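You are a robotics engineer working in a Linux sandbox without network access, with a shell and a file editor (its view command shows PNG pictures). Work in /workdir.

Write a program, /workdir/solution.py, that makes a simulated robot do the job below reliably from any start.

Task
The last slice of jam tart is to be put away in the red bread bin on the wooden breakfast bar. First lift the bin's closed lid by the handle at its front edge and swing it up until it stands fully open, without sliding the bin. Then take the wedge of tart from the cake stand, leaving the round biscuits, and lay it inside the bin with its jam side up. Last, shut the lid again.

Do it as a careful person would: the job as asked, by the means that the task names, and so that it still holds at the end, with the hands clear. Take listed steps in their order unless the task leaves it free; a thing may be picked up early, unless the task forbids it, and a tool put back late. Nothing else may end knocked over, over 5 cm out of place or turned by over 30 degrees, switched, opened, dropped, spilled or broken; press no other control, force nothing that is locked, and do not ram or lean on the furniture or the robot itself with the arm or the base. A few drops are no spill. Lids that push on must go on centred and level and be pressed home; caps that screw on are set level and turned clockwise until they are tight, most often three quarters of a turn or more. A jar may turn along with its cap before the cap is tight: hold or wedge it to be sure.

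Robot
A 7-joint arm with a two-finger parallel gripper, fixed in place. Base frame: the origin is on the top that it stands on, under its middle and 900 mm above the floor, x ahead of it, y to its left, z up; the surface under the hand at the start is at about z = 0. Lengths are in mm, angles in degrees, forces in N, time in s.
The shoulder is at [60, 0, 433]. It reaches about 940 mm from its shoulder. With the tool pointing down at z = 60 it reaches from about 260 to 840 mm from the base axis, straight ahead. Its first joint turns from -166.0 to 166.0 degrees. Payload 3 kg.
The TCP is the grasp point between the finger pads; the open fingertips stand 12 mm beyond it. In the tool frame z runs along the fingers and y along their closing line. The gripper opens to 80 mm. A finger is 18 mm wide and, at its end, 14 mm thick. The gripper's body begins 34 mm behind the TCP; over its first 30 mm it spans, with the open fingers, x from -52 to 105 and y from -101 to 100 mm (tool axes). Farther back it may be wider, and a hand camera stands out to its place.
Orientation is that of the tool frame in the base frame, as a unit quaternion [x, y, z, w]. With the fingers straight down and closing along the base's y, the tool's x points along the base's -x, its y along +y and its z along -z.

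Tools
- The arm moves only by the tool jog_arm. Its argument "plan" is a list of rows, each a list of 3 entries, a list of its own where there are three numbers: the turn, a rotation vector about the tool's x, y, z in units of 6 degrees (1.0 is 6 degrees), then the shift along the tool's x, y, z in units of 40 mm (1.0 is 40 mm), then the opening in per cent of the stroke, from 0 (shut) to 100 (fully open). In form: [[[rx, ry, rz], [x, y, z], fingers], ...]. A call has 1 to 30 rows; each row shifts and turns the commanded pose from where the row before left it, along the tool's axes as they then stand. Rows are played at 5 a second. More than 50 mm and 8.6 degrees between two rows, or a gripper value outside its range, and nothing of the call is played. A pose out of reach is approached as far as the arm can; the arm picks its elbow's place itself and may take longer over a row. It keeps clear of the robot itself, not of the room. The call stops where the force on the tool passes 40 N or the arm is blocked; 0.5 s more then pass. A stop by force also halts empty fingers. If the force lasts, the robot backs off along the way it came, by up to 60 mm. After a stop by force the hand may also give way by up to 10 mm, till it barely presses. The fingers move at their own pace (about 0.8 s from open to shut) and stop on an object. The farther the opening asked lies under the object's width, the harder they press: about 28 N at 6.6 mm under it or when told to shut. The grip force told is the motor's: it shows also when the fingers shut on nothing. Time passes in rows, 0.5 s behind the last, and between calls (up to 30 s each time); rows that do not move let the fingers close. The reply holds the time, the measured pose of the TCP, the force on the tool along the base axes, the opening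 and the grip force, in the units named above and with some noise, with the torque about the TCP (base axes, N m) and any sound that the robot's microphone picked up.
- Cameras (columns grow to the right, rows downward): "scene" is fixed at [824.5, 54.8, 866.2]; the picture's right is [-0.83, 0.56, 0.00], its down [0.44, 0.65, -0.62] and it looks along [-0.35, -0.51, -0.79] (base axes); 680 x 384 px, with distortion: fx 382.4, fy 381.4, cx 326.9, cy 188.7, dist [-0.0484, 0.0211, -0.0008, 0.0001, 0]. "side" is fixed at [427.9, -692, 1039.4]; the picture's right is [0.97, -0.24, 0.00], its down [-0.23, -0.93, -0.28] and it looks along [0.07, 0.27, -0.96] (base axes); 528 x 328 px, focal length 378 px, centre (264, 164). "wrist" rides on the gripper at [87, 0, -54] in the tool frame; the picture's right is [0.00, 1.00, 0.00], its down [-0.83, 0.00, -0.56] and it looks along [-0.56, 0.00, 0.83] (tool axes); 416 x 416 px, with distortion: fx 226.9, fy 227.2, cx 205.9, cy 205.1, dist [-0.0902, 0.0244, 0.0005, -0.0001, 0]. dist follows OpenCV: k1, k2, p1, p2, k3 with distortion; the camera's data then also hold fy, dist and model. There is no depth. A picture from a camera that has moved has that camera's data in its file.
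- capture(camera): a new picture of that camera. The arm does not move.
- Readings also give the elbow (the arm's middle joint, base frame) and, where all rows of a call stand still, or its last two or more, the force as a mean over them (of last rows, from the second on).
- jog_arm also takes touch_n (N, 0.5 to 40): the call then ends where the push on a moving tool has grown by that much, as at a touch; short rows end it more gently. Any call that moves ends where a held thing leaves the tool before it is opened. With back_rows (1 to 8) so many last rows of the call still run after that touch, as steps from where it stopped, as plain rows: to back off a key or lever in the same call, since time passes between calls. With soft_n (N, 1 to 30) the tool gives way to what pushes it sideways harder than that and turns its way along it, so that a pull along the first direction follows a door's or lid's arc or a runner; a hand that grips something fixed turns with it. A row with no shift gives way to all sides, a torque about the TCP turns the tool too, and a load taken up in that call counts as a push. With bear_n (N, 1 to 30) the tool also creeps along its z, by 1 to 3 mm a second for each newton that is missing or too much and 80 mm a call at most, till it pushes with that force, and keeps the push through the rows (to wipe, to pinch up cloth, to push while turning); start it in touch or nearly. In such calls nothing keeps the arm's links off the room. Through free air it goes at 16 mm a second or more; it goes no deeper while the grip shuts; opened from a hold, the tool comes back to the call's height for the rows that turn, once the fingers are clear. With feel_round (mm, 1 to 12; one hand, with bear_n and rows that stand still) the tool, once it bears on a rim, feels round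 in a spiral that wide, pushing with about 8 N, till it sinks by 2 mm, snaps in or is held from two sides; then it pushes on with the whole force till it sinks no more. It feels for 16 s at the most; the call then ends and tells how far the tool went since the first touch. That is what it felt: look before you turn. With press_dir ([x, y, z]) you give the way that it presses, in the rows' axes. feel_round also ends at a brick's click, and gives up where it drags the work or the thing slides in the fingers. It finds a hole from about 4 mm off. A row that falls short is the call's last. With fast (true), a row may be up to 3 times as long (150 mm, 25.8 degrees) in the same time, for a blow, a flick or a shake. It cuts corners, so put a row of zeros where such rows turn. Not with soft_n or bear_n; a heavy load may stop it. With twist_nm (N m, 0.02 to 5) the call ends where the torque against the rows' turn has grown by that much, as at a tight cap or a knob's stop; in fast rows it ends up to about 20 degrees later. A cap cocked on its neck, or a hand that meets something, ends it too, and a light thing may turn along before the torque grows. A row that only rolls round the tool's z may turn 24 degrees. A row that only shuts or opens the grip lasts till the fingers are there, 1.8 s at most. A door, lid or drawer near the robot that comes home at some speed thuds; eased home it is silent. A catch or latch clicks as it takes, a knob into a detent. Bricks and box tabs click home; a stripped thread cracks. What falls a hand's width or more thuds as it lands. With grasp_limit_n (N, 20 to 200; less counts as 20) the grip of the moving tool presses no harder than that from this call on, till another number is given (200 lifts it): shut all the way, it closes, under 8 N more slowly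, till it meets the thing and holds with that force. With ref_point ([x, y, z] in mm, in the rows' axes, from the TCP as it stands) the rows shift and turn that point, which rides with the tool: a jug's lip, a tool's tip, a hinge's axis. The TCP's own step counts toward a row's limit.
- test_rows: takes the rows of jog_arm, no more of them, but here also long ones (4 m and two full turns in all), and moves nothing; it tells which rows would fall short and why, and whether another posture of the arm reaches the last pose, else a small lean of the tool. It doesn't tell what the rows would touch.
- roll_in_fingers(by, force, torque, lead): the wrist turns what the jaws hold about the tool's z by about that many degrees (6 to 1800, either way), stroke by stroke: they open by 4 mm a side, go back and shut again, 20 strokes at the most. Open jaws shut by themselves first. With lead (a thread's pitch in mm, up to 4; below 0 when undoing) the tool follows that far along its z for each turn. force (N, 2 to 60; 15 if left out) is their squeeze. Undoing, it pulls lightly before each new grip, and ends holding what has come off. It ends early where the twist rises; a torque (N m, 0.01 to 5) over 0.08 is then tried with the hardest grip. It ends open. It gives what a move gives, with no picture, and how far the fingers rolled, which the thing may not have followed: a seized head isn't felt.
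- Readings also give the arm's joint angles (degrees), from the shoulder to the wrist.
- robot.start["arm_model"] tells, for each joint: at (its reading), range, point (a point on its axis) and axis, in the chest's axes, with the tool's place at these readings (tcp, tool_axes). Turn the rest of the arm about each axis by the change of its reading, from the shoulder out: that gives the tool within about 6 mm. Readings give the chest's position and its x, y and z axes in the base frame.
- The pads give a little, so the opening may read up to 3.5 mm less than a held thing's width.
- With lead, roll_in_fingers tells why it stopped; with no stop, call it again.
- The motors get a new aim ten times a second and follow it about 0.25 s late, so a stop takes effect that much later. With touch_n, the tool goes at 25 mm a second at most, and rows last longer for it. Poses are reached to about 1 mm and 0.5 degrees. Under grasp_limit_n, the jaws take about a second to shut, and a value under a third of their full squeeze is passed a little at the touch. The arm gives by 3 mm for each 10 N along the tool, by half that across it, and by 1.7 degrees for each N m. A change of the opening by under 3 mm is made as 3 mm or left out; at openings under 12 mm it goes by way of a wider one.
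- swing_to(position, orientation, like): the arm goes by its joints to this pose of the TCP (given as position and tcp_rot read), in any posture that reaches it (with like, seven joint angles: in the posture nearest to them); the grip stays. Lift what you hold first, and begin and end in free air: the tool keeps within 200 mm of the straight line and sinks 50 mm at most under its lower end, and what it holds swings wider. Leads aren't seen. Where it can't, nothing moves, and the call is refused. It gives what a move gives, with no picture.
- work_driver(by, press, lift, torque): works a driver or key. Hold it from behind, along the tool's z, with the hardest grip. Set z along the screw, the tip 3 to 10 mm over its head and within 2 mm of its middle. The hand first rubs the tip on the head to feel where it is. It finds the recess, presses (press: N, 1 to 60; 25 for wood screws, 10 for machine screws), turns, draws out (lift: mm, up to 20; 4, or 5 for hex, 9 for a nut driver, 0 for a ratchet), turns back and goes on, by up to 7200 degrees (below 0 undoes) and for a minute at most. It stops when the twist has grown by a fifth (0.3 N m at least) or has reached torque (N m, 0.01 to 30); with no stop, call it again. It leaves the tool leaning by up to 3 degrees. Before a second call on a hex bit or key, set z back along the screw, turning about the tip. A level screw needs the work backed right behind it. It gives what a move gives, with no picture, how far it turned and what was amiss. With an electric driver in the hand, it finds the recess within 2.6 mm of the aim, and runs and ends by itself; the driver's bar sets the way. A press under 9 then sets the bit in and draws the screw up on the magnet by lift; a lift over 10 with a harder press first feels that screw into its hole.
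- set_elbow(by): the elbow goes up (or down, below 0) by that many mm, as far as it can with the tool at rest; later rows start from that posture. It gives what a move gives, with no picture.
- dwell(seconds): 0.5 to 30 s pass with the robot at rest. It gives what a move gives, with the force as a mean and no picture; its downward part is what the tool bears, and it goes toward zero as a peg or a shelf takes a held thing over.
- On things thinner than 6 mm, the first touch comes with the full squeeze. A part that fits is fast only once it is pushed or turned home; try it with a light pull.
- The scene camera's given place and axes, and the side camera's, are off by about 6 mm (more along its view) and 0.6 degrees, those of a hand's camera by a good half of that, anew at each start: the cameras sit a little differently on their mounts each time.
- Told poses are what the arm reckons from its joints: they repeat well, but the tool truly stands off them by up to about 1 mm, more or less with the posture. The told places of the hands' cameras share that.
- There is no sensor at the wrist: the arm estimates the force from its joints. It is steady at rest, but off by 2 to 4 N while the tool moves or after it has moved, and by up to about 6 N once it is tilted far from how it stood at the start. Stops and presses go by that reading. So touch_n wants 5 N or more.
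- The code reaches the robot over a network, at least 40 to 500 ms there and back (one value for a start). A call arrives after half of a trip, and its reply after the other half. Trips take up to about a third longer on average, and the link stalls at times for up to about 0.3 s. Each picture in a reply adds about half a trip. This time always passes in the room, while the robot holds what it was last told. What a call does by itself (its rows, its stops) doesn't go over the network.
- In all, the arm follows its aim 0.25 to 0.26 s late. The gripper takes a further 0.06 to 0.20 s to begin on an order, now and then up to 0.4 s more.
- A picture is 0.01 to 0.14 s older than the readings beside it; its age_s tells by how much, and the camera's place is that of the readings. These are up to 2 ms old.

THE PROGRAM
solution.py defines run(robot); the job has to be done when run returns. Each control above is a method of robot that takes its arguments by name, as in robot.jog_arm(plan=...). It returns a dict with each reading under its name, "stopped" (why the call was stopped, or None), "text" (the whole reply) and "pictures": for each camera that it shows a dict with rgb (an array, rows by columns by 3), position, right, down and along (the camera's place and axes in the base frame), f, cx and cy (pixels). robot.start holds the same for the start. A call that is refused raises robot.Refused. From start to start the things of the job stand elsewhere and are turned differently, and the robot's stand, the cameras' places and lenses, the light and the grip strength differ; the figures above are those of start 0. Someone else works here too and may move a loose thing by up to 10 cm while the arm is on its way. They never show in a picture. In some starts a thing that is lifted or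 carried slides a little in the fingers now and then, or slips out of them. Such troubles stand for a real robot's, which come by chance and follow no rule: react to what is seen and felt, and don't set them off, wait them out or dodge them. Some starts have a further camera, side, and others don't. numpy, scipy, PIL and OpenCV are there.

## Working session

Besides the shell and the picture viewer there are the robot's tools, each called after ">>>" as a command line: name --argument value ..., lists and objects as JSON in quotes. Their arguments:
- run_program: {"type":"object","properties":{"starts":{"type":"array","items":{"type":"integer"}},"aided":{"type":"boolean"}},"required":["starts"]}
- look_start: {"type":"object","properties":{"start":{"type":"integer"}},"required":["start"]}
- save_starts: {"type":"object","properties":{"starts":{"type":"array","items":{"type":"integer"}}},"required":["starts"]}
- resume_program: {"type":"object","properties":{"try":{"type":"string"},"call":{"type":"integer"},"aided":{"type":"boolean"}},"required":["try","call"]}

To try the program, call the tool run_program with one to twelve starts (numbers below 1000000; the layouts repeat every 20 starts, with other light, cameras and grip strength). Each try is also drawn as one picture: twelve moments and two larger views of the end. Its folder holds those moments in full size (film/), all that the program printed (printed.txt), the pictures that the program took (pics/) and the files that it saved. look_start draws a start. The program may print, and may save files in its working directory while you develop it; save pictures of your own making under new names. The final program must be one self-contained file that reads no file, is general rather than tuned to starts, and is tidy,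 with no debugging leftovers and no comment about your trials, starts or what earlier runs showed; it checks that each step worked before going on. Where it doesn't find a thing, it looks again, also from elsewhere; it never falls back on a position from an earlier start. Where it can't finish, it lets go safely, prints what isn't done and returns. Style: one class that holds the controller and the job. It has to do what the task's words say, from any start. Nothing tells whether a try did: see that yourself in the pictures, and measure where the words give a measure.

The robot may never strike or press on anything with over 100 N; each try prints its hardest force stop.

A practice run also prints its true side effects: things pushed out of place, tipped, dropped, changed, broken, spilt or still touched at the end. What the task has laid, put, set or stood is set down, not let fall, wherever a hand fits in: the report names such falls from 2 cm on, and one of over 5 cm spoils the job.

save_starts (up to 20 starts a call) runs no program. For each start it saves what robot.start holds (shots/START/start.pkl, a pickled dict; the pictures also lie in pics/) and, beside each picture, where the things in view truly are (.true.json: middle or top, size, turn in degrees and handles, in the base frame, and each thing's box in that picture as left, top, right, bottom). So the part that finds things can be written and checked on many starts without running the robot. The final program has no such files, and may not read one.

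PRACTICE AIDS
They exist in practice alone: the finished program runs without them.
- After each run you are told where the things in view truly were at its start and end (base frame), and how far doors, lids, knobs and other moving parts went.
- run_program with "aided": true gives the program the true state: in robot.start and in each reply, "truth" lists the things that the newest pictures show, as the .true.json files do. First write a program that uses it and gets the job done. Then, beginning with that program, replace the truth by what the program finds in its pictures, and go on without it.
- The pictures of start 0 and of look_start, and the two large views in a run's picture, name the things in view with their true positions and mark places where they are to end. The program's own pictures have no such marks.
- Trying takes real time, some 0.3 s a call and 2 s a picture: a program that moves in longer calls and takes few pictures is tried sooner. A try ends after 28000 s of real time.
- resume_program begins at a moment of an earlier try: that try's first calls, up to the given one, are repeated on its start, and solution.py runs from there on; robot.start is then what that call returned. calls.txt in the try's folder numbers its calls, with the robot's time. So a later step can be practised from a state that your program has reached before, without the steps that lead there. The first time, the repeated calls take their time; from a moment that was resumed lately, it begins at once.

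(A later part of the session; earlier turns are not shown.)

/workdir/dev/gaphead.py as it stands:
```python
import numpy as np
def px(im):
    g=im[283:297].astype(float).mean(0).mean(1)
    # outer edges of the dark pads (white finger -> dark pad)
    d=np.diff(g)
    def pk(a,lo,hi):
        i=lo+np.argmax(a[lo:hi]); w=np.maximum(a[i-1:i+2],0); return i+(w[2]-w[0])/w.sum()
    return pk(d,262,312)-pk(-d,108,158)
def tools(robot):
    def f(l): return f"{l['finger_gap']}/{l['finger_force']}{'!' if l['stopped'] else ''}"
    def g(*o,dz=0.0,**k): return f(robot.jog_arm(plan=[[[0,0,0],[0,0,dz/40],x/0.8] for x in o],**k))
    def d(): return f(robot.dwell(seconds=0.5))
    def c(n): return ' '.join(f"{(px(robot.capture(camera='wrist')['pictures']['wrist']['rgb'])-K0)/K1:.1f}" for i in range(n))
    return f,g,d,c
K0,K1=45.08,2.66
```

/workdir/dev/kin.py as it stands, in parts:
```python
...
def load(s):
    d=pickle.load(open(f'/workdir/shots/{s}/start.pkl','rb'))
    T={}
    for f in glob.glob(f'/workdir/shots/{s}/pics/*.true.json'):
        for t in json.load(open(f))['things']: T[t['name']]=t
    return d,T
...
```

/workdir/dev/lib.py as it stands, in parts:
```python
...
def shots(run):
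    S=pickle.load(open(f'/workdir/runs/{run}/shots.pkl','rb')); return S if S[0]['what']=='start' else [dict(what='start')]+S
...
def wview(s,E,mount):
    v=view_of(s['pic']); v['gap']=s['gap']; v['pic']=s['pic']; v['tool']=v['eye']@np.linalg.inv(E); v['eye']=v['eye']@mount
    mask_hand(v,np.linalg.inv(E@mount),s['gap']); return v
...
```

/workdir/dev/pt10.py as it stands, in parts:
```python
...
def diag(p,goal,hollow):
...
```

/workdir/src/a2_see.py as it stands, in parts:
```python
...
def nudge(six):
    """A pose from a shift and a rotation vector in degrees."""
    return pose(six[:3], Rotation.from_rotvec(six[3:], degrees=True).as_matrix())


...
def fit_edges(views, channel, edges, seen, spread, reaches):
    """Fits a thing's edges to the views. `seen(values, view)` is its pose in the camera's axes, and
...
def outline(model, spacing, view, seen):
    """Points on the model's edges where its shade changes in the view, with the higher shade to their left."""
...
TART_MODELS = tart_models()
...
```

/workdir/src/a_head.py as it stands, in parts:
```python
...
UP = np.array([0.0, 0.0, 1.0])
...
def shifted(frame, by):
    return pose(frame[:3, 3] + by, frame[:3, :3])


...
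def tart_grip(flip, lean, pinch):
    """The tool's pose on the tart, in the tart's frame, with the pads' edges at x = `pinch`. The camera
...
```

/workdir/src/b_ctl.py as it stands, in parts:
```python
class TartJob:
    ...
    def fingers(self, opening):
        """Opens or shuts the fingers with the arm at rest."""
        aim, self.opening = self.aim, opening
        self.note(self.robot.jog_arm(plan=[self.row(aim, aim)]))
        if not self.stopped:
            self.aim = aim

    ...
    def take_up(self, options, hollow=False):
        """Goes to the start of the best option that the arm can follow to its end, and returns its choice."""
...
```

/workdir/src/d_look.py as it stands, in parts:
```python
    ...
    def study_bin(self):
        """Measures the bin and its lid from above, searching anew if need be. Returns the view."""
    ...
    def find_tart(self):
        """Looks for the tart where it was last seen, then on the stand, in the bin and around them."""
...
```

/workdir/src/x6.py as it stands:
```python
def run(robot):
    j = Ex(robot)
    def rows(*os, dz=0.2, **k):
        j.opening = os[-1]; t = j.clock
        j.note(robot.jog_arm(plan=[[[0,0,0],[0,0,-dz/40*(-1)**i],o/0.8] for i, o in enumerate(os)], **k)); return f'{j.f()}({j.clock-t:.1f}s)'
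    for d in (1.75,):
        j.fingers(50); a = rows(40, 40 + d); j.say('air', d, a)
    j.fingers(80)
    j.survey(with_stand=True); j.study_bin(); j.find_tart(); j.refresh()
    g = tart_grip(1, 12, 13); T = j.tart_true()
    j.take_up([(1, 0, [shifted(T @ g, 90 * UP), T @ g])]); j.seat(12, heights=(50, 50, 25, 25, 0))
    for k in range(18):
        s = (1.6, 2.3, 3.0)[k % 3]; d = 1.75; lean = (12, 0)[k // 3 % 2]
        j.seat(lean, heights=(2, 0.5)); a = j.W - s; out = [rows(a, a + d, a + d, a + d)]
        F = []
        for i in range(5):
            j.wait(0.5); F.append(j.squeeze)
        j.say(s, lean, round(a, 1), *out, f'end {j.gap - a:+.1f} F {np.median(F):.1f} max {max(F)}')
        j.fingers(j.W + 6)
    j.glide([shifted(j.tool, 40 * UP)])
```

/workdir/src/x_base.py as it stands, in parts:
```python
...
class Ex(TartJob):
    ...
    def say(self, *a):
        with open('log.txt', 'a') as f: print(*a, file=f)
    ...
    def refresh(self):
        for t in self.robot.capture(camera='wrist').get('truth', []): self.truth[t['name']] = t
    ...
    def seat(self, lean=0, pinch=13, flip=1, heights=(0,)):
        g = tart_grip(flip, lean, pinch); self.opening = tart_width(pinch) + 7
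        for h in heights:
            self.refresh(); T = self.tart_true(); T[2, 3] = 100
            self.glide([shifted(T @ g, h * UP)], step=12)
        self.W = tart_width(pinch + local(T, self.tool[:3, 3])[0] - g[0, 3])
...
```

```bash
cd /workdir && python3 - <<'E'
s=open('src/x6.py').read()
s=s.replace("s = (1.6, 2.3, 3.0)[k % 3]; d = 1.75;","s = (2.5, 3.5, 4.5)[k % 3]; d = 1.7;").replace("a = j.W - s;","a = round(j.W - s);").replace("round(a, 1), *out","f'{j.W-a:.1f}', a, *out")
s=s.replace("    for d in (1.75,):\n        j.fingers(50); a = rows(40, 40 + d); j.say('air', d, a)\n","")
s=s.replace("j.study_bin(); j.find_tart(); j.refresh()","j.study_bin(); j.find_tart(); j.refresh(); flip = 1").replace("    j.take_up([(1, 0, [shifted(T @ g, 90 * UP), T @ g])]); j.seat(12, heights=(50, 50, 25, 25, 0))",
"    flip = j.take_up([(f, 0, [shifted(T @ tart_grip(f, 0, 13), h * UP) for h in (90, 0)]) for f in (1, -1)]); j.seat(0, 13, flip, heights=(50, 50, 25, 25, 25, 0))").replace("j.seat(lean, heights=(2, 0.5))","j.seat(lean * flip, 13, flip, heights=(2, 0.5))")
open('src/x6.py','w').write(s)
E
cat src/a_head.py src/a2_see.py src/b_ctl.py src/c_plan.py src/d_look.py src/e_job.py src/x_base.py src/x6.py > solution.py
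```

```text
(no output)
```

>>> run_program --starts '[140,154,129]' --aided true

```text
start 140: the program ran to its end; ended at 243 s after 224 calls; force stops 0; side effects: tart slice broken; picture: runs/046_start140/film.png
truly, at the start (base frame, mm): bread bin lid middle [674.0, -382.0, 136.0], turned to -0.0 degrees (shut 0.0, open 78.0); jam tart slice middle [382.0, -660.0, 109.0], turned -117.0 degrees; bread bin middle [730.0, -417.0, 113.0], turned -122.0 degrees; nutcracker lever middle [466.0, 265.0, 180.0], turned to 0.1 degrees (shut 0.0, open 55.0)
truly, at the end (base frame, mm): bread bin lid middle [674.0, -382.0, 136.0], turned to -0.0 degrees (shut 0.0, open 78.0); jam tart slice middle [379.0, -629.0, 109.0], turned -118.0 degrees; bread bin middle [730.0, -417.0, 113.0], turned -122.0 degrees; chocolate chip biscuit middle [445.0, -685.0, 106.0], turned -149.0 degrees; cake stand middle [428.0, -674.0, 63.0], turned -129.0 degrees; dipped biscuit middle [473.0, -631.0, 106.0], turned -149.0 degrees; dipped biscuit middle [480.0, -663.0, 116.0], turned -148.0 degrees; cocoa biscuit middle [439.0, -747.0, 106.0], turned -149.0 degrees; hard cheese piece middle [180.0, -471.0, 25.0], turned -117.0 degrees; hard cheese piece middle [126.0, -538.0, 25.0], turned -118.0 degrees; olive wood board middle [128.0, -512.0, 7.0], turned -129.0 degrees; hard cheese piece middle [130.0, -486.0, 25.0], turned -117.0 degrees; glass dome middle [251.0, -947.0, 91.0], turned -129.0 degrees; calculator divide key middle [256.0, -305.0, 16.0], slid to -0.0 (shut 0.0, open 3.0); juice glass middle [30.0, -729.0, 48.0], turned -129.0 degrees; calculator key 9 middle [268.0, -285.0, 16.0], slid to -0.0 (shut 0.0, open 3.0)
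truly, parts that move: bread bin lid turns from 0 (shut) to 78 (open) degrees: -0 at the start, -0 to -0 on the way, -0 at the end; nutcracker lever turns from 0 (shut) to 55 (open) degrees: 0.1 at the start, 0.1 to 0.1 on the way, 0.1 at the end; calculator divide key slides from 0 (shut) to 3 (open) mm: -0 at the start, -0 to -0 on the way, -0 at the end; calculator key 9 slides from 0 (shut) to 3 (open) mm: -0 at the start, -0 to -0 on the way, -0 at the end

start 154: the program ran to its end; ended at 311 s after 223 calls; force stops 0; side effects: none; picture: runs/046_start154/film.png
truly, at the start (base frame, mm): bread bin lid middle [481.0, 529.0, 136.0], turned to -0.0 degrees (shut 0.0, open 78.0); jam tart slice middle [768.0, 245.0, 109.0], turned -30.0 degrees; bread bin middle [532.0, 572.0, 113.0], turned -49.0 degrees
truly, at the end (base frame, mm): bread bin lid middle [481.0, 529.0, 136.0], turned to -0.0 degrees (shut 0.0, open 78.0); jam tart slice middle [767.0, 244.0, 109.0], turned -31.0 degrees; bread bin middle [532.0, 572.0, 113.0], turned -49.0 degrees; chocolate chip biscuit middle [798.0, 308.0, 106.0], turned -63.0 degrees; cake stand middle [784.0, 290.0, 63.0], turned -42.0 degrees; dipped biscuit middle [744.0, 337.0, 106.0], turned -62.0 degrees; cocoa biscuit middle [857.0, 297.0, 106.0], turned -62.0 degrees; dipped biscuit middle [768.0, 370.0, 112.0], turned -59.0 degrees; hard cheese piece middle [573.0, 50.0, 25.0], turned -30.0 degrees; hard cheese piece middle [637.0, -8.0, 25.0], turned -31.0 degrees; glass dome middle [1052.0, 97.0, 91.0], turned -42.0 degrees; olive wood board middle [612.0, -5.0, 7.0], turned -42.0 degrees; hard cheese piece middle [585.0, -1.0, 25.0], turned -29.0 degrees; hard cheese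 piece middle [649.0, -59.0, 25.0], turned -63.0 degrees; juice glass middle [823.0, -114.0, 48.0], turned -42.0 degrees; calculator divide key middle [411.0, 133.0, 16.0], slid to -0.0 (shut 0.0, open 3.0)
truly, parts that move: bread bin lid turns from 0 (shut) to 78 (open) degrees: -0 at the start, -0 to -0 on the way, -0 at the end; calculator divide key slides from 0 (shut) to 3 (open) mm: -0 at the start, -0 to -0 on the way, -0 at the end

start 129: the program ran to its end; ended at 289 s after 225 calls; force stops 0; side effects: none; picture: runs/046_start129/film.png
truly, at the start (base frame, mm): bread bin lid middle [350.0, 624.0, 136.0], turned to -0.0 degrees (shut 0.0, open 78.0); jam tart slice middle [674.0, 341.0, 109.0], turned -33.0 degrees; bread bin middle [395.0, 673.0, 113.0], turned -43.0 degrees; grater presser middle [436.0, -124.0, 196.0], turned to -0.0 degrees (shut 0.0, open 120.0); calculator key 9 middle [435.0, 121.0, 16.0], slid to -0.0 (shut 0.0, open 3.0); calculator key 8 middle [416.0, 136.0, 16.0], slid to -0.0 (shut 0.0, open 3.0); calculator divide key middle [454.0, 106.0, 16.0], slid to -0.0 (shut 0.0, open 3.0); calculator key 7 middle [397.0, 150.0, 16.0], slid to -0.0 (shut 0.0, open 3.0); calculator key 6 middle [420.0, 102.0, 16.0], slid to -0.0 (shut 0.0, open 3.0); calculator key 5 middle [401.0, 116.0, 16.0], slid to -0.0 (shut 0.0, open 3.0); calculator times key middle [440.0, 87.0, 16.0], slid to -0.0 (shut 0.0, open 3.0); calculator key 4 middle [382.0, 131.0, 16.0], slid to -0.0 (shut 0.0, open 3.0); calculator key 3 middle [406.0, 82.0, 16.0], slid to -0.0 (shut 0.0, open 3.0); calculator key 2 middle [387.0, 97.0, 16.0], slid to -0.0 (shut 0.0, open 3.0); grater crank middle [429.0, -108.0, 121.0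], turned to -0.0 degrees (shut 0.0, open 360.0); calculator minus key middle [425.0, 67.0, 16.0], slid to -0.0 (shut 0.0, open 3.0)
truly, at the end (base frame, mm): bread bin lid middle [350.0, 624.0, 136.0], turned to -0.0 degrees (shut 0.0, open 78.0); jam tart slice middle [674.0, 343.0, 109.0], turned -34.0 degrees; bread bin middle [395.0, 673.0, 113.0], turned -43.0 degrees; chocolate chip biscuit middle [709.0, 402.0, 106.0], turned -69.0 degrees; cake stand middle [693.0, 385.0, 63.0], turned -45.0 degrees; dipped biscuit middle [656.0, 434.0, 106.0], turned -65.0 degrees; cocoa biscuit middle [767.0, 388.0, 106.0], turned -65.0 degrees; dipped biscuit middle [696.0, 453.0, 111.0], turned -63.0 degrees; calculator divide key middle [454.0, 106.0, 16.0], slid to -0.0 (shut 0.0, open 3.0); calculator key 9 middle [435.0, 121.0, 16.0], slid to -0.0 (shut 0.0, open 3.0); hard cheese piece middle [611.0, 13.0, 25.0], turned -33.0 degrees; calculator key 8 middle [416.0, 136.0, 16.0], slid to -0.0 (shut 0.0, open 3.0); calculator key 7 middle [397.0, 150.0, 16.0], slid to -0.0 (shut 0.0, open 3.0); calculator middle [417.0, 117.0, 7.0], turned -37.0 degrees; calculator times key middle [440.0, 87.0, 16.0], slid to -0.0 (shut 0.0, open 3.0); calculator key 6 middle [420.0, 102.0, 16.0], slid to -0.0 (shut 0.0, open 3.0)
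truly, parts that move: bread bin lid turns from 0 (shut) to 78 (open) degrees: -0 at the start, -0 to -0 on the way, -0 at the end; grater presser turns from 0 (shut) to 120 (open) degrees: -0 at the start, -0 to -0 on the way, -0 at the end; calculator key 9 slides from 0 (shut) to 3 (open) mm: -0 at the start, -0 to -0 on the way, -0 at the end; calculator key 8 slides from 0 (shut) to 3 (open) mm: -0 at the start, -0 to -0 on the way, -0 at the end; calculator divide key slides from 0 (shut) to 3 (open) mm: -0 at the start, -0 to -0 on the way, -0 at the end; calculator key 7 slides from 0 (shut) to 3 (open) mm: -0 at the start, -0 to -0 on the way, -0 at the end; calculator key 6 slides from 0 (shut) to 3 (open) mm: -0 at the start, -0 to -0 on the way, -0 at the end; calculator key 5 slides from 0 (shut) to 3 (open) mm: -0 at the start, -0 to -0 on the way, -0 at the end
```

```bash
cd /workdir && for d in runs/046_*; do echo $d; sort -s -k1,1 $d/log.txt; done
```

```text
runs/046_start129
2.5 12 2.6 40 40.6/1.6(1.9s) end +0.6 F 1.6 max 1.7
2.5 0 2.9 40 41.9/1.6(2.5s) end +1.6 F 1.0 max 1.4
2.5 12 2.3 40 40.3/0.3(2.0s) end +0.3 F 0.8 max 1.0
2.5 0 2.3 40 39.8/0.9(1.9s) end +2.9 F 0.0 max 0.2
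2.5 12 2.5 40 42.1/0.9(2.4s) end +1.9 F 0.7 max 1.1
2.5 0 2.5 40 40.0/1.0(2.0s) end +0.3 F 1.3 max 1.5
3.5 12 3.3 39 39.3/2.0(1.9s) end +0.3 F 1.7 max 1.8
3.5 0 3.4 39 40.8/0.0(1.9s) end +1.8 F 0.5 max 1.0
3.5 12 3.6 39 39.8/1.5(1.9s) end +0.8 F 1.2 max 1.5
3.5 0 3.7 39 39.3/0.7(1.9s) end +0.3 F 1.4 max 1.6
3.5 12 3.1 39 41.1/0.9(2.5s) end +2.1 F 1.0 max 1.1
3.5 0 3.0 39 39.5/0.3(2.0s) end +0.5 F 0.8 max 0.9
4.5 12 4.4 38 39.0/1.7(1.9s) end +1.0 F 1.7 max 2.2
4.5 0 4.5 38 40.0/1.1(2.4s) end +1.8 F 1.0 max 1.3
4.5 12 4.7 38 38.5/1.9(2.2s) end +0.5 F 2.2 max 2.4
4.5 0 4.7 38 39.0/1.5(2.0s) end +1.0 F 1.5 max 1.7
4.5 12 4.6 38 39.8/6.8(2.5s) end +1.8 F 1.0 max 1.6
4.5 0 4.6 38 39.0/1.2(2.1s) end +1.0 F 1.2 max 1.3
runs/046_start140
2.5 12 2.8 40 42.8/4.8(2.6s) end +0.3 F 1.6 max 1.9
2.5 0 2.6 40 42.8/0.2(1.7s) end +2.8 F 0.1 max 0.1
2.5 12 2.7 40 42.9/0.0(2.2s) end +2.9 F 0.1 max 0.1
2.5 0 2.6 40 42.8/0.0(1.8s) end +2.8 F 0.1 max 0.1
2.5 12 2.5 40 40.4/0.0(1.7s) end +0.4 F 0.1 max 0.2
2.5 0 2.3 40 40.2/0.1(1.8s) end +0.2 F 0.1 max 0.1
3.5 12 3.5 39 41.2/0.5(2.1s) end +2.2 F 0.6 max 1.3
3.5 0 3.2 39 41.0/0.1(1.7s) end +2.0 F 0.0 max 0.1
3.5 12 3.4 39 41.1/0.3(2.0s) end +2.1 F 0.4 max 1.0
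3.5 0 3.4 39 39.0/1.1(1.8s) end +0.0 F 0.4 max 0.9
3.5 12 3.6 39 41.0/0.0(2.0s) end +2.0 F 0.1 max 0.1
3.5 0 3.6 39 39.4/0.7(1.5s) end +0.4 F 1.3 max 1.7
4.5 12 4.0 38 40.3/0.4(1.9s) end +1.5 F 0.7 max 1.3
4.5 0 4.6 38 40.7/0.0(2.0s) end +1.6 F 0.6 max 0.8
4.5 12 4.3 38 39.8/0.5(2.3s) end +1.8 F 0.7 max 1.2
4.5 0 4.3 38 39.4/0.0(2.3s) end +1.4 F 0.1 max 0.1
4.5 12 4.0 38 38.2/0.7(1.7s) end +0.2 F 0.6 max 1.4
4.5 0 4.7 38 39.5/0.1(2.2s) end +1.5 F 0.1 max 0.1
runs/046_start154
2.5 12 2.1 40 40.2/1.0(2.0s) end +0.2 F 0.7 max 1.0
2.5 0 2.4 40 39.9/0.1(1.9s) end -0.1 F 0.4 max 0.8
2.5 12 2.4 40 43.0/0.1(2.6s) end +3.0 F 0.1 max 0.1
2.5 0 2.5 40 40.2/0.2(2.1s) end +0.2 F 0.2 max 0.5
2.5 12 2.9 39 40.9/0.2(2.6s) end +1.9 F 0.1 max 0.1
2.5 0 2.8 40 40.2/1.0(6.5s) end +0.2 F 0.1 max 0.3
3.5 12 3.1 39 41.6/0.5(2.2s) end +1.6 F 0.8 max 1.0
3.5 0 3.3 39 39.2/0.9(2.1s) end +0.2 F 0.7 max 0.9
3.5 12 3.2 39 38.8/0.2(2.0s) end -0.2 F 0.5 max 0.5
3.5 0 3.4 39 40.9/0.1(2.2s) end +1.9 F 0.1 max 0.2
3.5 12 3.2 39 39.2/0.9(2.0s) end +0.2 F 0.4 max 0.7
3.5 0 3.5 39 39.5/0.9(1.9s) end +0.5 F 0.7 max 1.2
4.5 12 5.0 37 38.8/0.6(2.5s) end +1.8 F 0.2 max 0.7
4.5 0 4.4 38 40.9/0.0(2.2s) end +2.9 F 0.1 max 0.2
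4.5 12 4.3 38 38.1/1.2(2.1s) end +0.1 F 0.6 max 0.8
4.5 0 4.4 38 38.1/0.8(2.0s) end +0.1 F 0.8 max 1.0
4.5 12 4.5 38 38.1/0.6(2.0s) end +0.1 F 0.8 max 0.9
4.5 0 4.7 38 37.8/0.6(2.0s) end -0.2 F 1.1 max 1.3
```

```bash
cd /workdir && head -4 runs/021_start6/log.txt | cut -c1-400; ls runs/023_start18; python3 - <<'E'
import pickle,numpy as np,sys
sys.path.insert(0,'dev')
S=pickle.load(open('runs/023_start18/tr.pkl','rb'))
from gaphead import px,K0,K1
for s,t,t0,age,im in S:
    full=np.zeros((416,416,3)); full[240:340]=im
    print(s,round(t-t0,2) if not isinstance(t,str) else t,round((px(full)-K0)/K1,1),end=' | ')
print()
# latency per start
import glob,re
out=[]
for f in glob.glob('runs/0[34]*/calls.txt'):
    L=[l.split() for l in open(f)]
    try: d=[float(b[1])-float(a[1]) for a,b in zip(L,L[1:]) if b[-1]=='dwell' and a[-1]=='dwell']
    except: continue
    if d: out.append((round(np.median(d),2),f.split('/')[1].split('start')[1]))
print(sorted(set(out)))
E
```

```text
['every row is in reach', 'pictures', 'stopped', 'text', 'truth'] every row is in reach
['pictures', 'stopped', 'taken', 'text', 'truth'] ['age_s', 'along', 'cx', 'cy', 'dist', 'down', 'f', 'fy', 'model', 'position', 'rgb', 'right']
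clock: 19.1
position: [290.7, -678.9, 113.0]
calls.txt
film.png
log.txt
printed.txt
solution.py
tr.pkl
3  39.4 | 3  39.4 | 3  39.0 | 3  39.4 | 3  39.0 | 3  39.0 | 3  39.0 | 3  39.4 | 3  39.4 | 3  39.0 | 3  39.0 | 3  39.0 | 3  39.4 | 3  39.4 | 3  39.4 | 3  39.0 | 3  39.0 | 3  39.0 | 3  39.0 | 3  39.0 | 3  39.0 | 3  39.0 | 3  39.0 | 3  39.0 | 3  39.4 | 3  39.0 | 3  39.0 | 3  39.0 | 6.2  32.1 | 6.2  44.2 | 6.2  35.3 | 6.2  35.3 | 6.2  35.7 | 6.2  36.1 | 6.2  36.5 | 6.2  36.8 | 6.2  36.4 | 6.2  36.4 | 6.2  35.7 | 6.2  35.7 | 6.2  35.3 | 6.2  35.3 | 6.2  33.5 | 6.2  32.6 | 6.2  44.2 | 6.2  44.2 | 6.2  33.5 | 6.2  35.7 | 6.2  35.7 | 6.2  35.7 | 6.2  36.4 | 6.2  36.4 | 6.2  36.8 | 6.2  36.1 | 6.2  35.7 | 6.2  36.1 | 
[(np.float64(1.05), '139'), (np.float64(1.1), '120'), (np.float64(1.1), '122'), (np.float64(1.1), '124'), (np.float64(1.1), '126'), (np.float64(1.1), '128'), (np.float64(1.1), '132'), (np.float64(1.1), '134'), (np.float64(1.1), '136'), (np.float64(1.1), '137'), (np.float64(1.1), '141'), (np.float64(1.1), '148'), (np.float64(1.1), '153'), (np.float64(1.1), '156'), (np.float64(1.1), '158'), (np.float64(1.1), '26'), (np.float64(1.15), '143'), (np.float64(1.2), '125'), (np.float64(1.2), '133'), (np.float64(1.2), '135'), (np.float64(1.2), '138'), (np.float64(1.2), '140'), (np.float64(1.2), '146'), (np.float64(1.2), '150'), (np.float64(1.2), '151'), (np.float64(1.3), '123'), (np.float64(1.3), '142'), (np.float64(1.3), '144'), (np.float64(1.3), '145'), (np.float64(1.3), '19'), (np.float64(1.4), '127'), (np.float64(1.4), '129'), (np.float64(1.4), '130'), (np.float64(1.4), '131'), (np.float64(1.4), '19'), (np.float64(1.5), '121'), (np.float64(1.5), '154')]
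```

```bash
cd /workdir && cat > dev/ev17.py <<'E'
# width scale of the tart in stored close shots, before and after pinches
from lib import *
import os,re
def wscale(v,guess):
    f=lambda x,v: np.linalg.inv(v['eye'])@guess@nudge(np.r_[x[:3],0,0,x[3]])@np.diag([1,1+x[4],1,1])
    g=lambda v,seen: outline(TART_MODELS[True],2.5,v,np.linalg.inv(v['eye'])@guess)
    val,sh=fit_edges([v],'yellow',g,f,np.array([3,3,0.3,2,0.1]),(5,3,2,2)); return val[4]*42.5,sh
if __name__=='__main__':
  for d in sorted(glob.glob('/workdir/runs/0[2345]*')):
    run=d.split('/')[-1]
    if run[:3] not in sys.argv[1].split(',') or not os.path.exists(d+'/shots.pkl'): continue
    S=pickle.load(open(d+'/shots.pkl','rb')); out=[]
    for i,s in enumerate(S):
        if s['by']=='see_held' and S[i-1]['by']=='reach_tart' and s['jam_up']:
            out.append(np.mean([wscale(wview(t,t['camera'],s['mount']),s['tart'])[0] for t in S[i-3:i]]))
    if len(out)>1: print(run,np.round(out,1),[len(re.findall(r'\[[\d.]+\]',l))//2+1 for l in open(d+'/log.txt') if ' pinch ' in l])
E
cd dev; python3 ev17.py 029,039,040,041
```

```text
Traceback (most recent call last):
  File "/workdir/dev/ev17.py", line 14, in <module>
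    if s['by']=='see_held' and S[i-1]['by']=='reach_tart' and s['jam_up']:
                                                              ~^^^^^^^^^^
KeyError: 'jam_up'
```

```bash
cd /workdir && ls && wc -l src/*.py && cat src/e_job.py
```

```text
bak
build.sh
buildr.sh
buildx.sh
dev
pics
runs
shots
solution.py
src
start0
  372 src/a2_see.py
  312 src/a_head.py
  123 src/b_ctl.py
  209 src/c_plan.py
  170 src/d_look.py
  247 src/e_job.py
    5 src/r1.py
   18 src/r2.py
   16 src/r3.py
   21 src/r4.py
   11 src/x1.py
   21 src/x2.py
   15 src/x3.py
   13 src/x4.py
   19 src/x5.py
   18 src/x6.py
   27 src/x_base.py
    4 src/y_run.py
   88 src/z_dev.py
   16 src/z_res.py
 1725 total

    # ------------------------------------------------------------ the lid

    def grasp_handle(self, hold):
        """Goes in from the stand-off, aiming anew by each picture, and shuts the fingers on the handle."""
        planned = self.bin @ handle_grip(hold, self.lid)
        self.opening = HANDLE_OPENING
        for back in (55, 0):
            if not self.see_bin(self.look()):
                return False
            grip = self.bin @ handle_grip(hold, self.lid)
            if apart(grip, planned)[0] > 25:
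                return False
            if not (self.glide([backed(grip, back)]) if back else self.feel([grip], 5, 12)):
                return False
        self.wait(0.5)
        self.fingers(0)
        self.wait(0.5)
        return self.has_handle()

    def has_handle(self):
        return 5 < self.gap < 13 and self.squeeze > 8

    def note_lid(self, hold):
        """Takes the lid's angle from where the fingers hold its handle."""
        x, _, z = local(self.bin, apply(self.tool, local(handle_grip(hold, 0), handle_point(0, hold[-1]))))
        self.lid = float(np.clip(np.degrees(np.arctan2(z - HINGE_Z, x)) - HANDLE_ANGLE, 0, LID_OPEN))

    def swing_lid(self, hold, end):
        """Leads the held lid round its hinge, slowly at the last, and eases it against its stop."""
        def grips(angles):
            return [self.bin @ handle_grip(hold, angle) for angle in angles]

        way = np.sign(end - self.lid)
        for short, slow in ((50, False), (30, False), (10, False), (2, True)):
            if way * (end - self.lid) > short + 1:
                goals = grips(np.linspace(self.lid, end - way * short, 9)[1:])
                arrived = self.feel(goals, 2.5, 10, held=True) if slow else self.glide(goals, held=True)
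                self.note_lid(hold)
                if not arrived or not self.has_handle():
                    return
        for _ in range(4):
            before = self.tool
            self.glide(grips([end + 1.5 * way]), step=0.6, held=True, touch_n=6)
            self.note_lid(hold)
            if apart(self.tool, before)[0] < 1 or not self.has_handle():
                return

    def move_lid(self, end):
        """Takes the lid by its handle to the angle `end`. False if it doesn't get there."""
        for _ in range(3):
            hold = self.take_up(self.lid_options(self.lid, end))
            if hold is not None:
                stand_off = self.tool
                try:
                    if self.grasp_handle(hold):
                        self.swing_lid(hold, end)
                        stand_off = backed(self.tool, 90)
                finally:
                    self.fingers(HANDLE_OPENING)
                    self.glide(between(self.tool, stand_off, 4)[:1], step=8)
                    self.glide([stand_off])
            if hold is None or not self.see_bin(self.look()):
                self.study_bin()
            if self.lid_is(end, 1.5):
                return True
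            if end == 0 and self.lid_is(5, 4):
                break
        return False

    # ------------------------------------------------------------ the tart

    def reach_tart(self, grip):
        """Lowers the open fingers round the tart, aiming anew by each picture. False if it isn't there."""
        planned, jam_up = self.tart, self.jam_up
        for height in (50, 23, 0):
            if not self.see_tart(self.look()) or self.jam_up != jam_up:
                return False
            if np.any(np.greater(apart(self.tart, planned), (15, 12))):
                return False
            goal = self.over(self.tart @ grip, height)
            arrived = self.glide([goal], step=12) if height else self.feel([goal], 3, 8)
            if not arrived and (height or apart(self.tool, goal)[0] > 6 or not self.glide([shifted(self.tool, UP)])):
                return False
        return self.see_held(np.linalg.inv(self.tool) @ self.tart)[2] > 0.25

    def pinch_tart(self, opening, enough):
        """Shuts the fingers to the opening and lets them settle; if they hardly press, it tries a little deeper.
        False if nothing is held."""
        least = opening - SQUASH
        for _ in range(3):
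            self.fingers(opening)
            forces = []
            while len(forces) < 5 or (max(forces[-5:]) > 3 and len(forces) < 16):
                self.wait(0.5)
                forces.append(self.squeeze)
            self.opening = self.gap - 0.3       # any other opening could set the jaws moving again
            force = np.mean(forces[-5:])
            if force > enough:
                return True
            opening = max(opening - (enough + 0.45 - force) / TART_STIFFNESS, least)
            self.fingers(self.opening + 4)
        return False

    def has_tart(self):
        """Whether the fingers still press on it. The grip is so light that one low reading tells nothing."""
        for _ in range(4):
            if self.squeeze > 0.35:
                return True
            self.wait(0.5)
        return False

    def move_held(self, goals, step, **how):
        """Carries the tart through the poses, going on after a light touch or a false alarm of its loss.
        False if it is lost or the hand gets no farther."""
        for _ in range(4):
            arrived = self.glide(goals, step=step, spin=3, **how)
            mild = any(words in (self.stopped or "") for words in ("held thing", "as was asked"))
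            if not self.has_tart():
                return False
            if arrived or not mild:
                return arrived
            goals = self.remaining(goals)
        return False

    def take_tart(self, grip, pinch, enough):
        """Goes down to the tart and pinches it at that x. Returns the tool's pose in its frame, or None."""
        self.opening = tart_width(pinch) + 7
        if not self.reach_tart(grip):
            return None
        taken = np.linalg.inv(self.tart) @ self.tool
        opening = tart_width(pinch + taken[0, 3] - grip[0, 3]) - self.squash
        return taken if self.pinch_tart(opening, enough) else None

    def carry_tart(self, path):
        """Lifts the tart, carries it along the path and sets it down. If it hangs badly at first or the way
        is barred, it is put back. False if it doesn't get to the end."""
        taken, sag = np.linalg.inv(path[0]) @ self.tart, 0.0
        for first, last, step in ((1, 2, 4), (2, 7, 12), (7, 11, 12), (11, 16, 12)):
            going = self.move_held([shifted(goal, min(sag, 15) * UP) for goal in path[first:last]], step)
            self.tart = upright(self.tool @ taken, self.support(self.tool[:3, 3]))
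            if going and self.jam_up:       # plain pastry doesn't stand out enough from the wood to be judged
                tip, sag, _ = self.see_held(taken)
                if first == 1 and sag > 10:
                    self.balance = np.clip(self.balance + np.clip(tip / 6, -3, 3), BALANCE - 5, BALANCE + 5)
                    going = False
            if not going:
                self.squash = min(self.squash + 0.2, SQUASH + 0.4)
                if self.has_tart():
                    self.move_held(self.remaining(path[::-1]), 4, touch_n=8)
                return False
        self.move_held(path[-1:], 2.5, touch_n=8)
        return True

    def move_tart(self, places):
        """Takes the tart from where it lies to one of the places in the bin. True if it was set down there."""
        choice = self.take_up(self.carry_options(self.tart, places), hollow=True)
        if choice is None:
            self.rake_tart()
            return False
        grip, route = choice
        taken = self.take_tart(grip, self.balance, LIGHT_PINCH)
        path = None if taken is None else self.carry_path(self.tart, taken, route)
        laid = path is not None and self.carry_tart(path)
        self.fingers(tart_width(BALANCE) + 10)
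        self.glide(self.way_out(path) if laid else [shifted(self.tool, 30 * UP)], step=12)
        return laid

    def turn_tart(self):
        """Turns the tart over where it lies. False if there is no room for that."""
        choice = self.take_up(self.turn_options(self.tart), hollow=True)
        if choice is None:
            return False
        grip, way, away = choice
        taken = self.take_tart(grip, TURN_PINCH - 3, FIRM_PINCH)
        if taken is not None:
            path = list(self.tart @ turn_path(taken, way, away))
            if all(self.move_held(path[first:last], 6) for first, last in ((1, 5), (5, 8), (8, 14), (14, 16))):
                pivot = -self.see_held(np.linalg.inv(taken), TURN_PINCH)[0]
                self.feel(list(self.tart @ turn_path(taken, way, away, pivot))[16:], 5, 8)
        self.fingers(75)
        self.glide([backed(self.tool, 70)], step=10)
        return True

    def rake_tart(self):
        """Slides a fallen tart that the fingers can't get round into the open, each time in another direction."""
        if self.support(self.tart[:3, 3]) == STAND_Z:
            return
        path = self.take_up(self.rake_options(self.tart, next(self.rake_bearings)), hollow=True)
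        if path is not None:
            self.fingers(4)
            there = self.feel(path[1:3], 4, 8)
            self.glide(path[4:] if there and self.feel(path[3:4], 4, 6) else [shifted(self.tool, 20 * UP)], step=10)

    def put_tart(self):
        """Brings the tart into the bin, jam up. Wherever it has fallen, it is taken up and set down anew."""
        laid, found = False, []
        for _ in range(14):
            self.find_tart()
            if laid and self.tart_is_inside():
                return
            laid, found = False, found + [self.tart]
            if len(found) > 2 and max(apart(found[-3], self.tart)) < 4 and not self.lies_on(STAND_Z):
                self.rake_tart()
                found = []
            elif self.jam_up:
                laid = self.move_tart(PLACES)
            elif self.support(self.tart[:3, 3]) != HINGE_Z or not self.turn_tart():
                self.move_tart(self.turning_places())
        self.find_tart()
        if not self.tart_is_inside():
            raise RuntimeError("the tart could not be laid in with its jam side up")

    # ------------------------------------------------------------ the whole job

    def let_go(self):
        """Sets down what the fingers still hold, opens them and draws the hand back."""
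        if self.opening < 80 and self.has_tart():
            if not self.has_handle():
                drop = self.tool[2, 3] - TIP_LENGTH - self.support(self.tool[:3, 3])
                self.feel([shifted(self.tool, -drop * UP)], 4, 8)
            self.fingers(self.gap + 14)
            self.feel([backed(self.tool, 60)], 5, 10)

    def run(self):
        steps = ["open the lid", "lay the tart in the bin", "shut the lid"]
        done = 0
        try:
            self.survey(with_stand=True)
            self.study_bin()
            for _ in range(2):
                done = 0
                if not self.move_lid(LID_OPEN):
                    raise RuntimeError("the lid does not stand fully open")
                done = 1
                self.put_tart()
                done = 2
                shut = self.move_lid(0.0)
                self.tart = None
                view = self.study_bin()
                if shut and self.lid_is(0, 1.5) and not self.see_tart(view):
                    print("Done: the tart lies in the bin and the lid is shut.")
                    return
            raise RuntimeError("the lid is not shut over the tart")
        except (RuntimeError, self.robot.Refused) as trouble:
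            print(f"Not done: {', '.join(steps[done:])} ({trouble}).")
            self.let_go()
```

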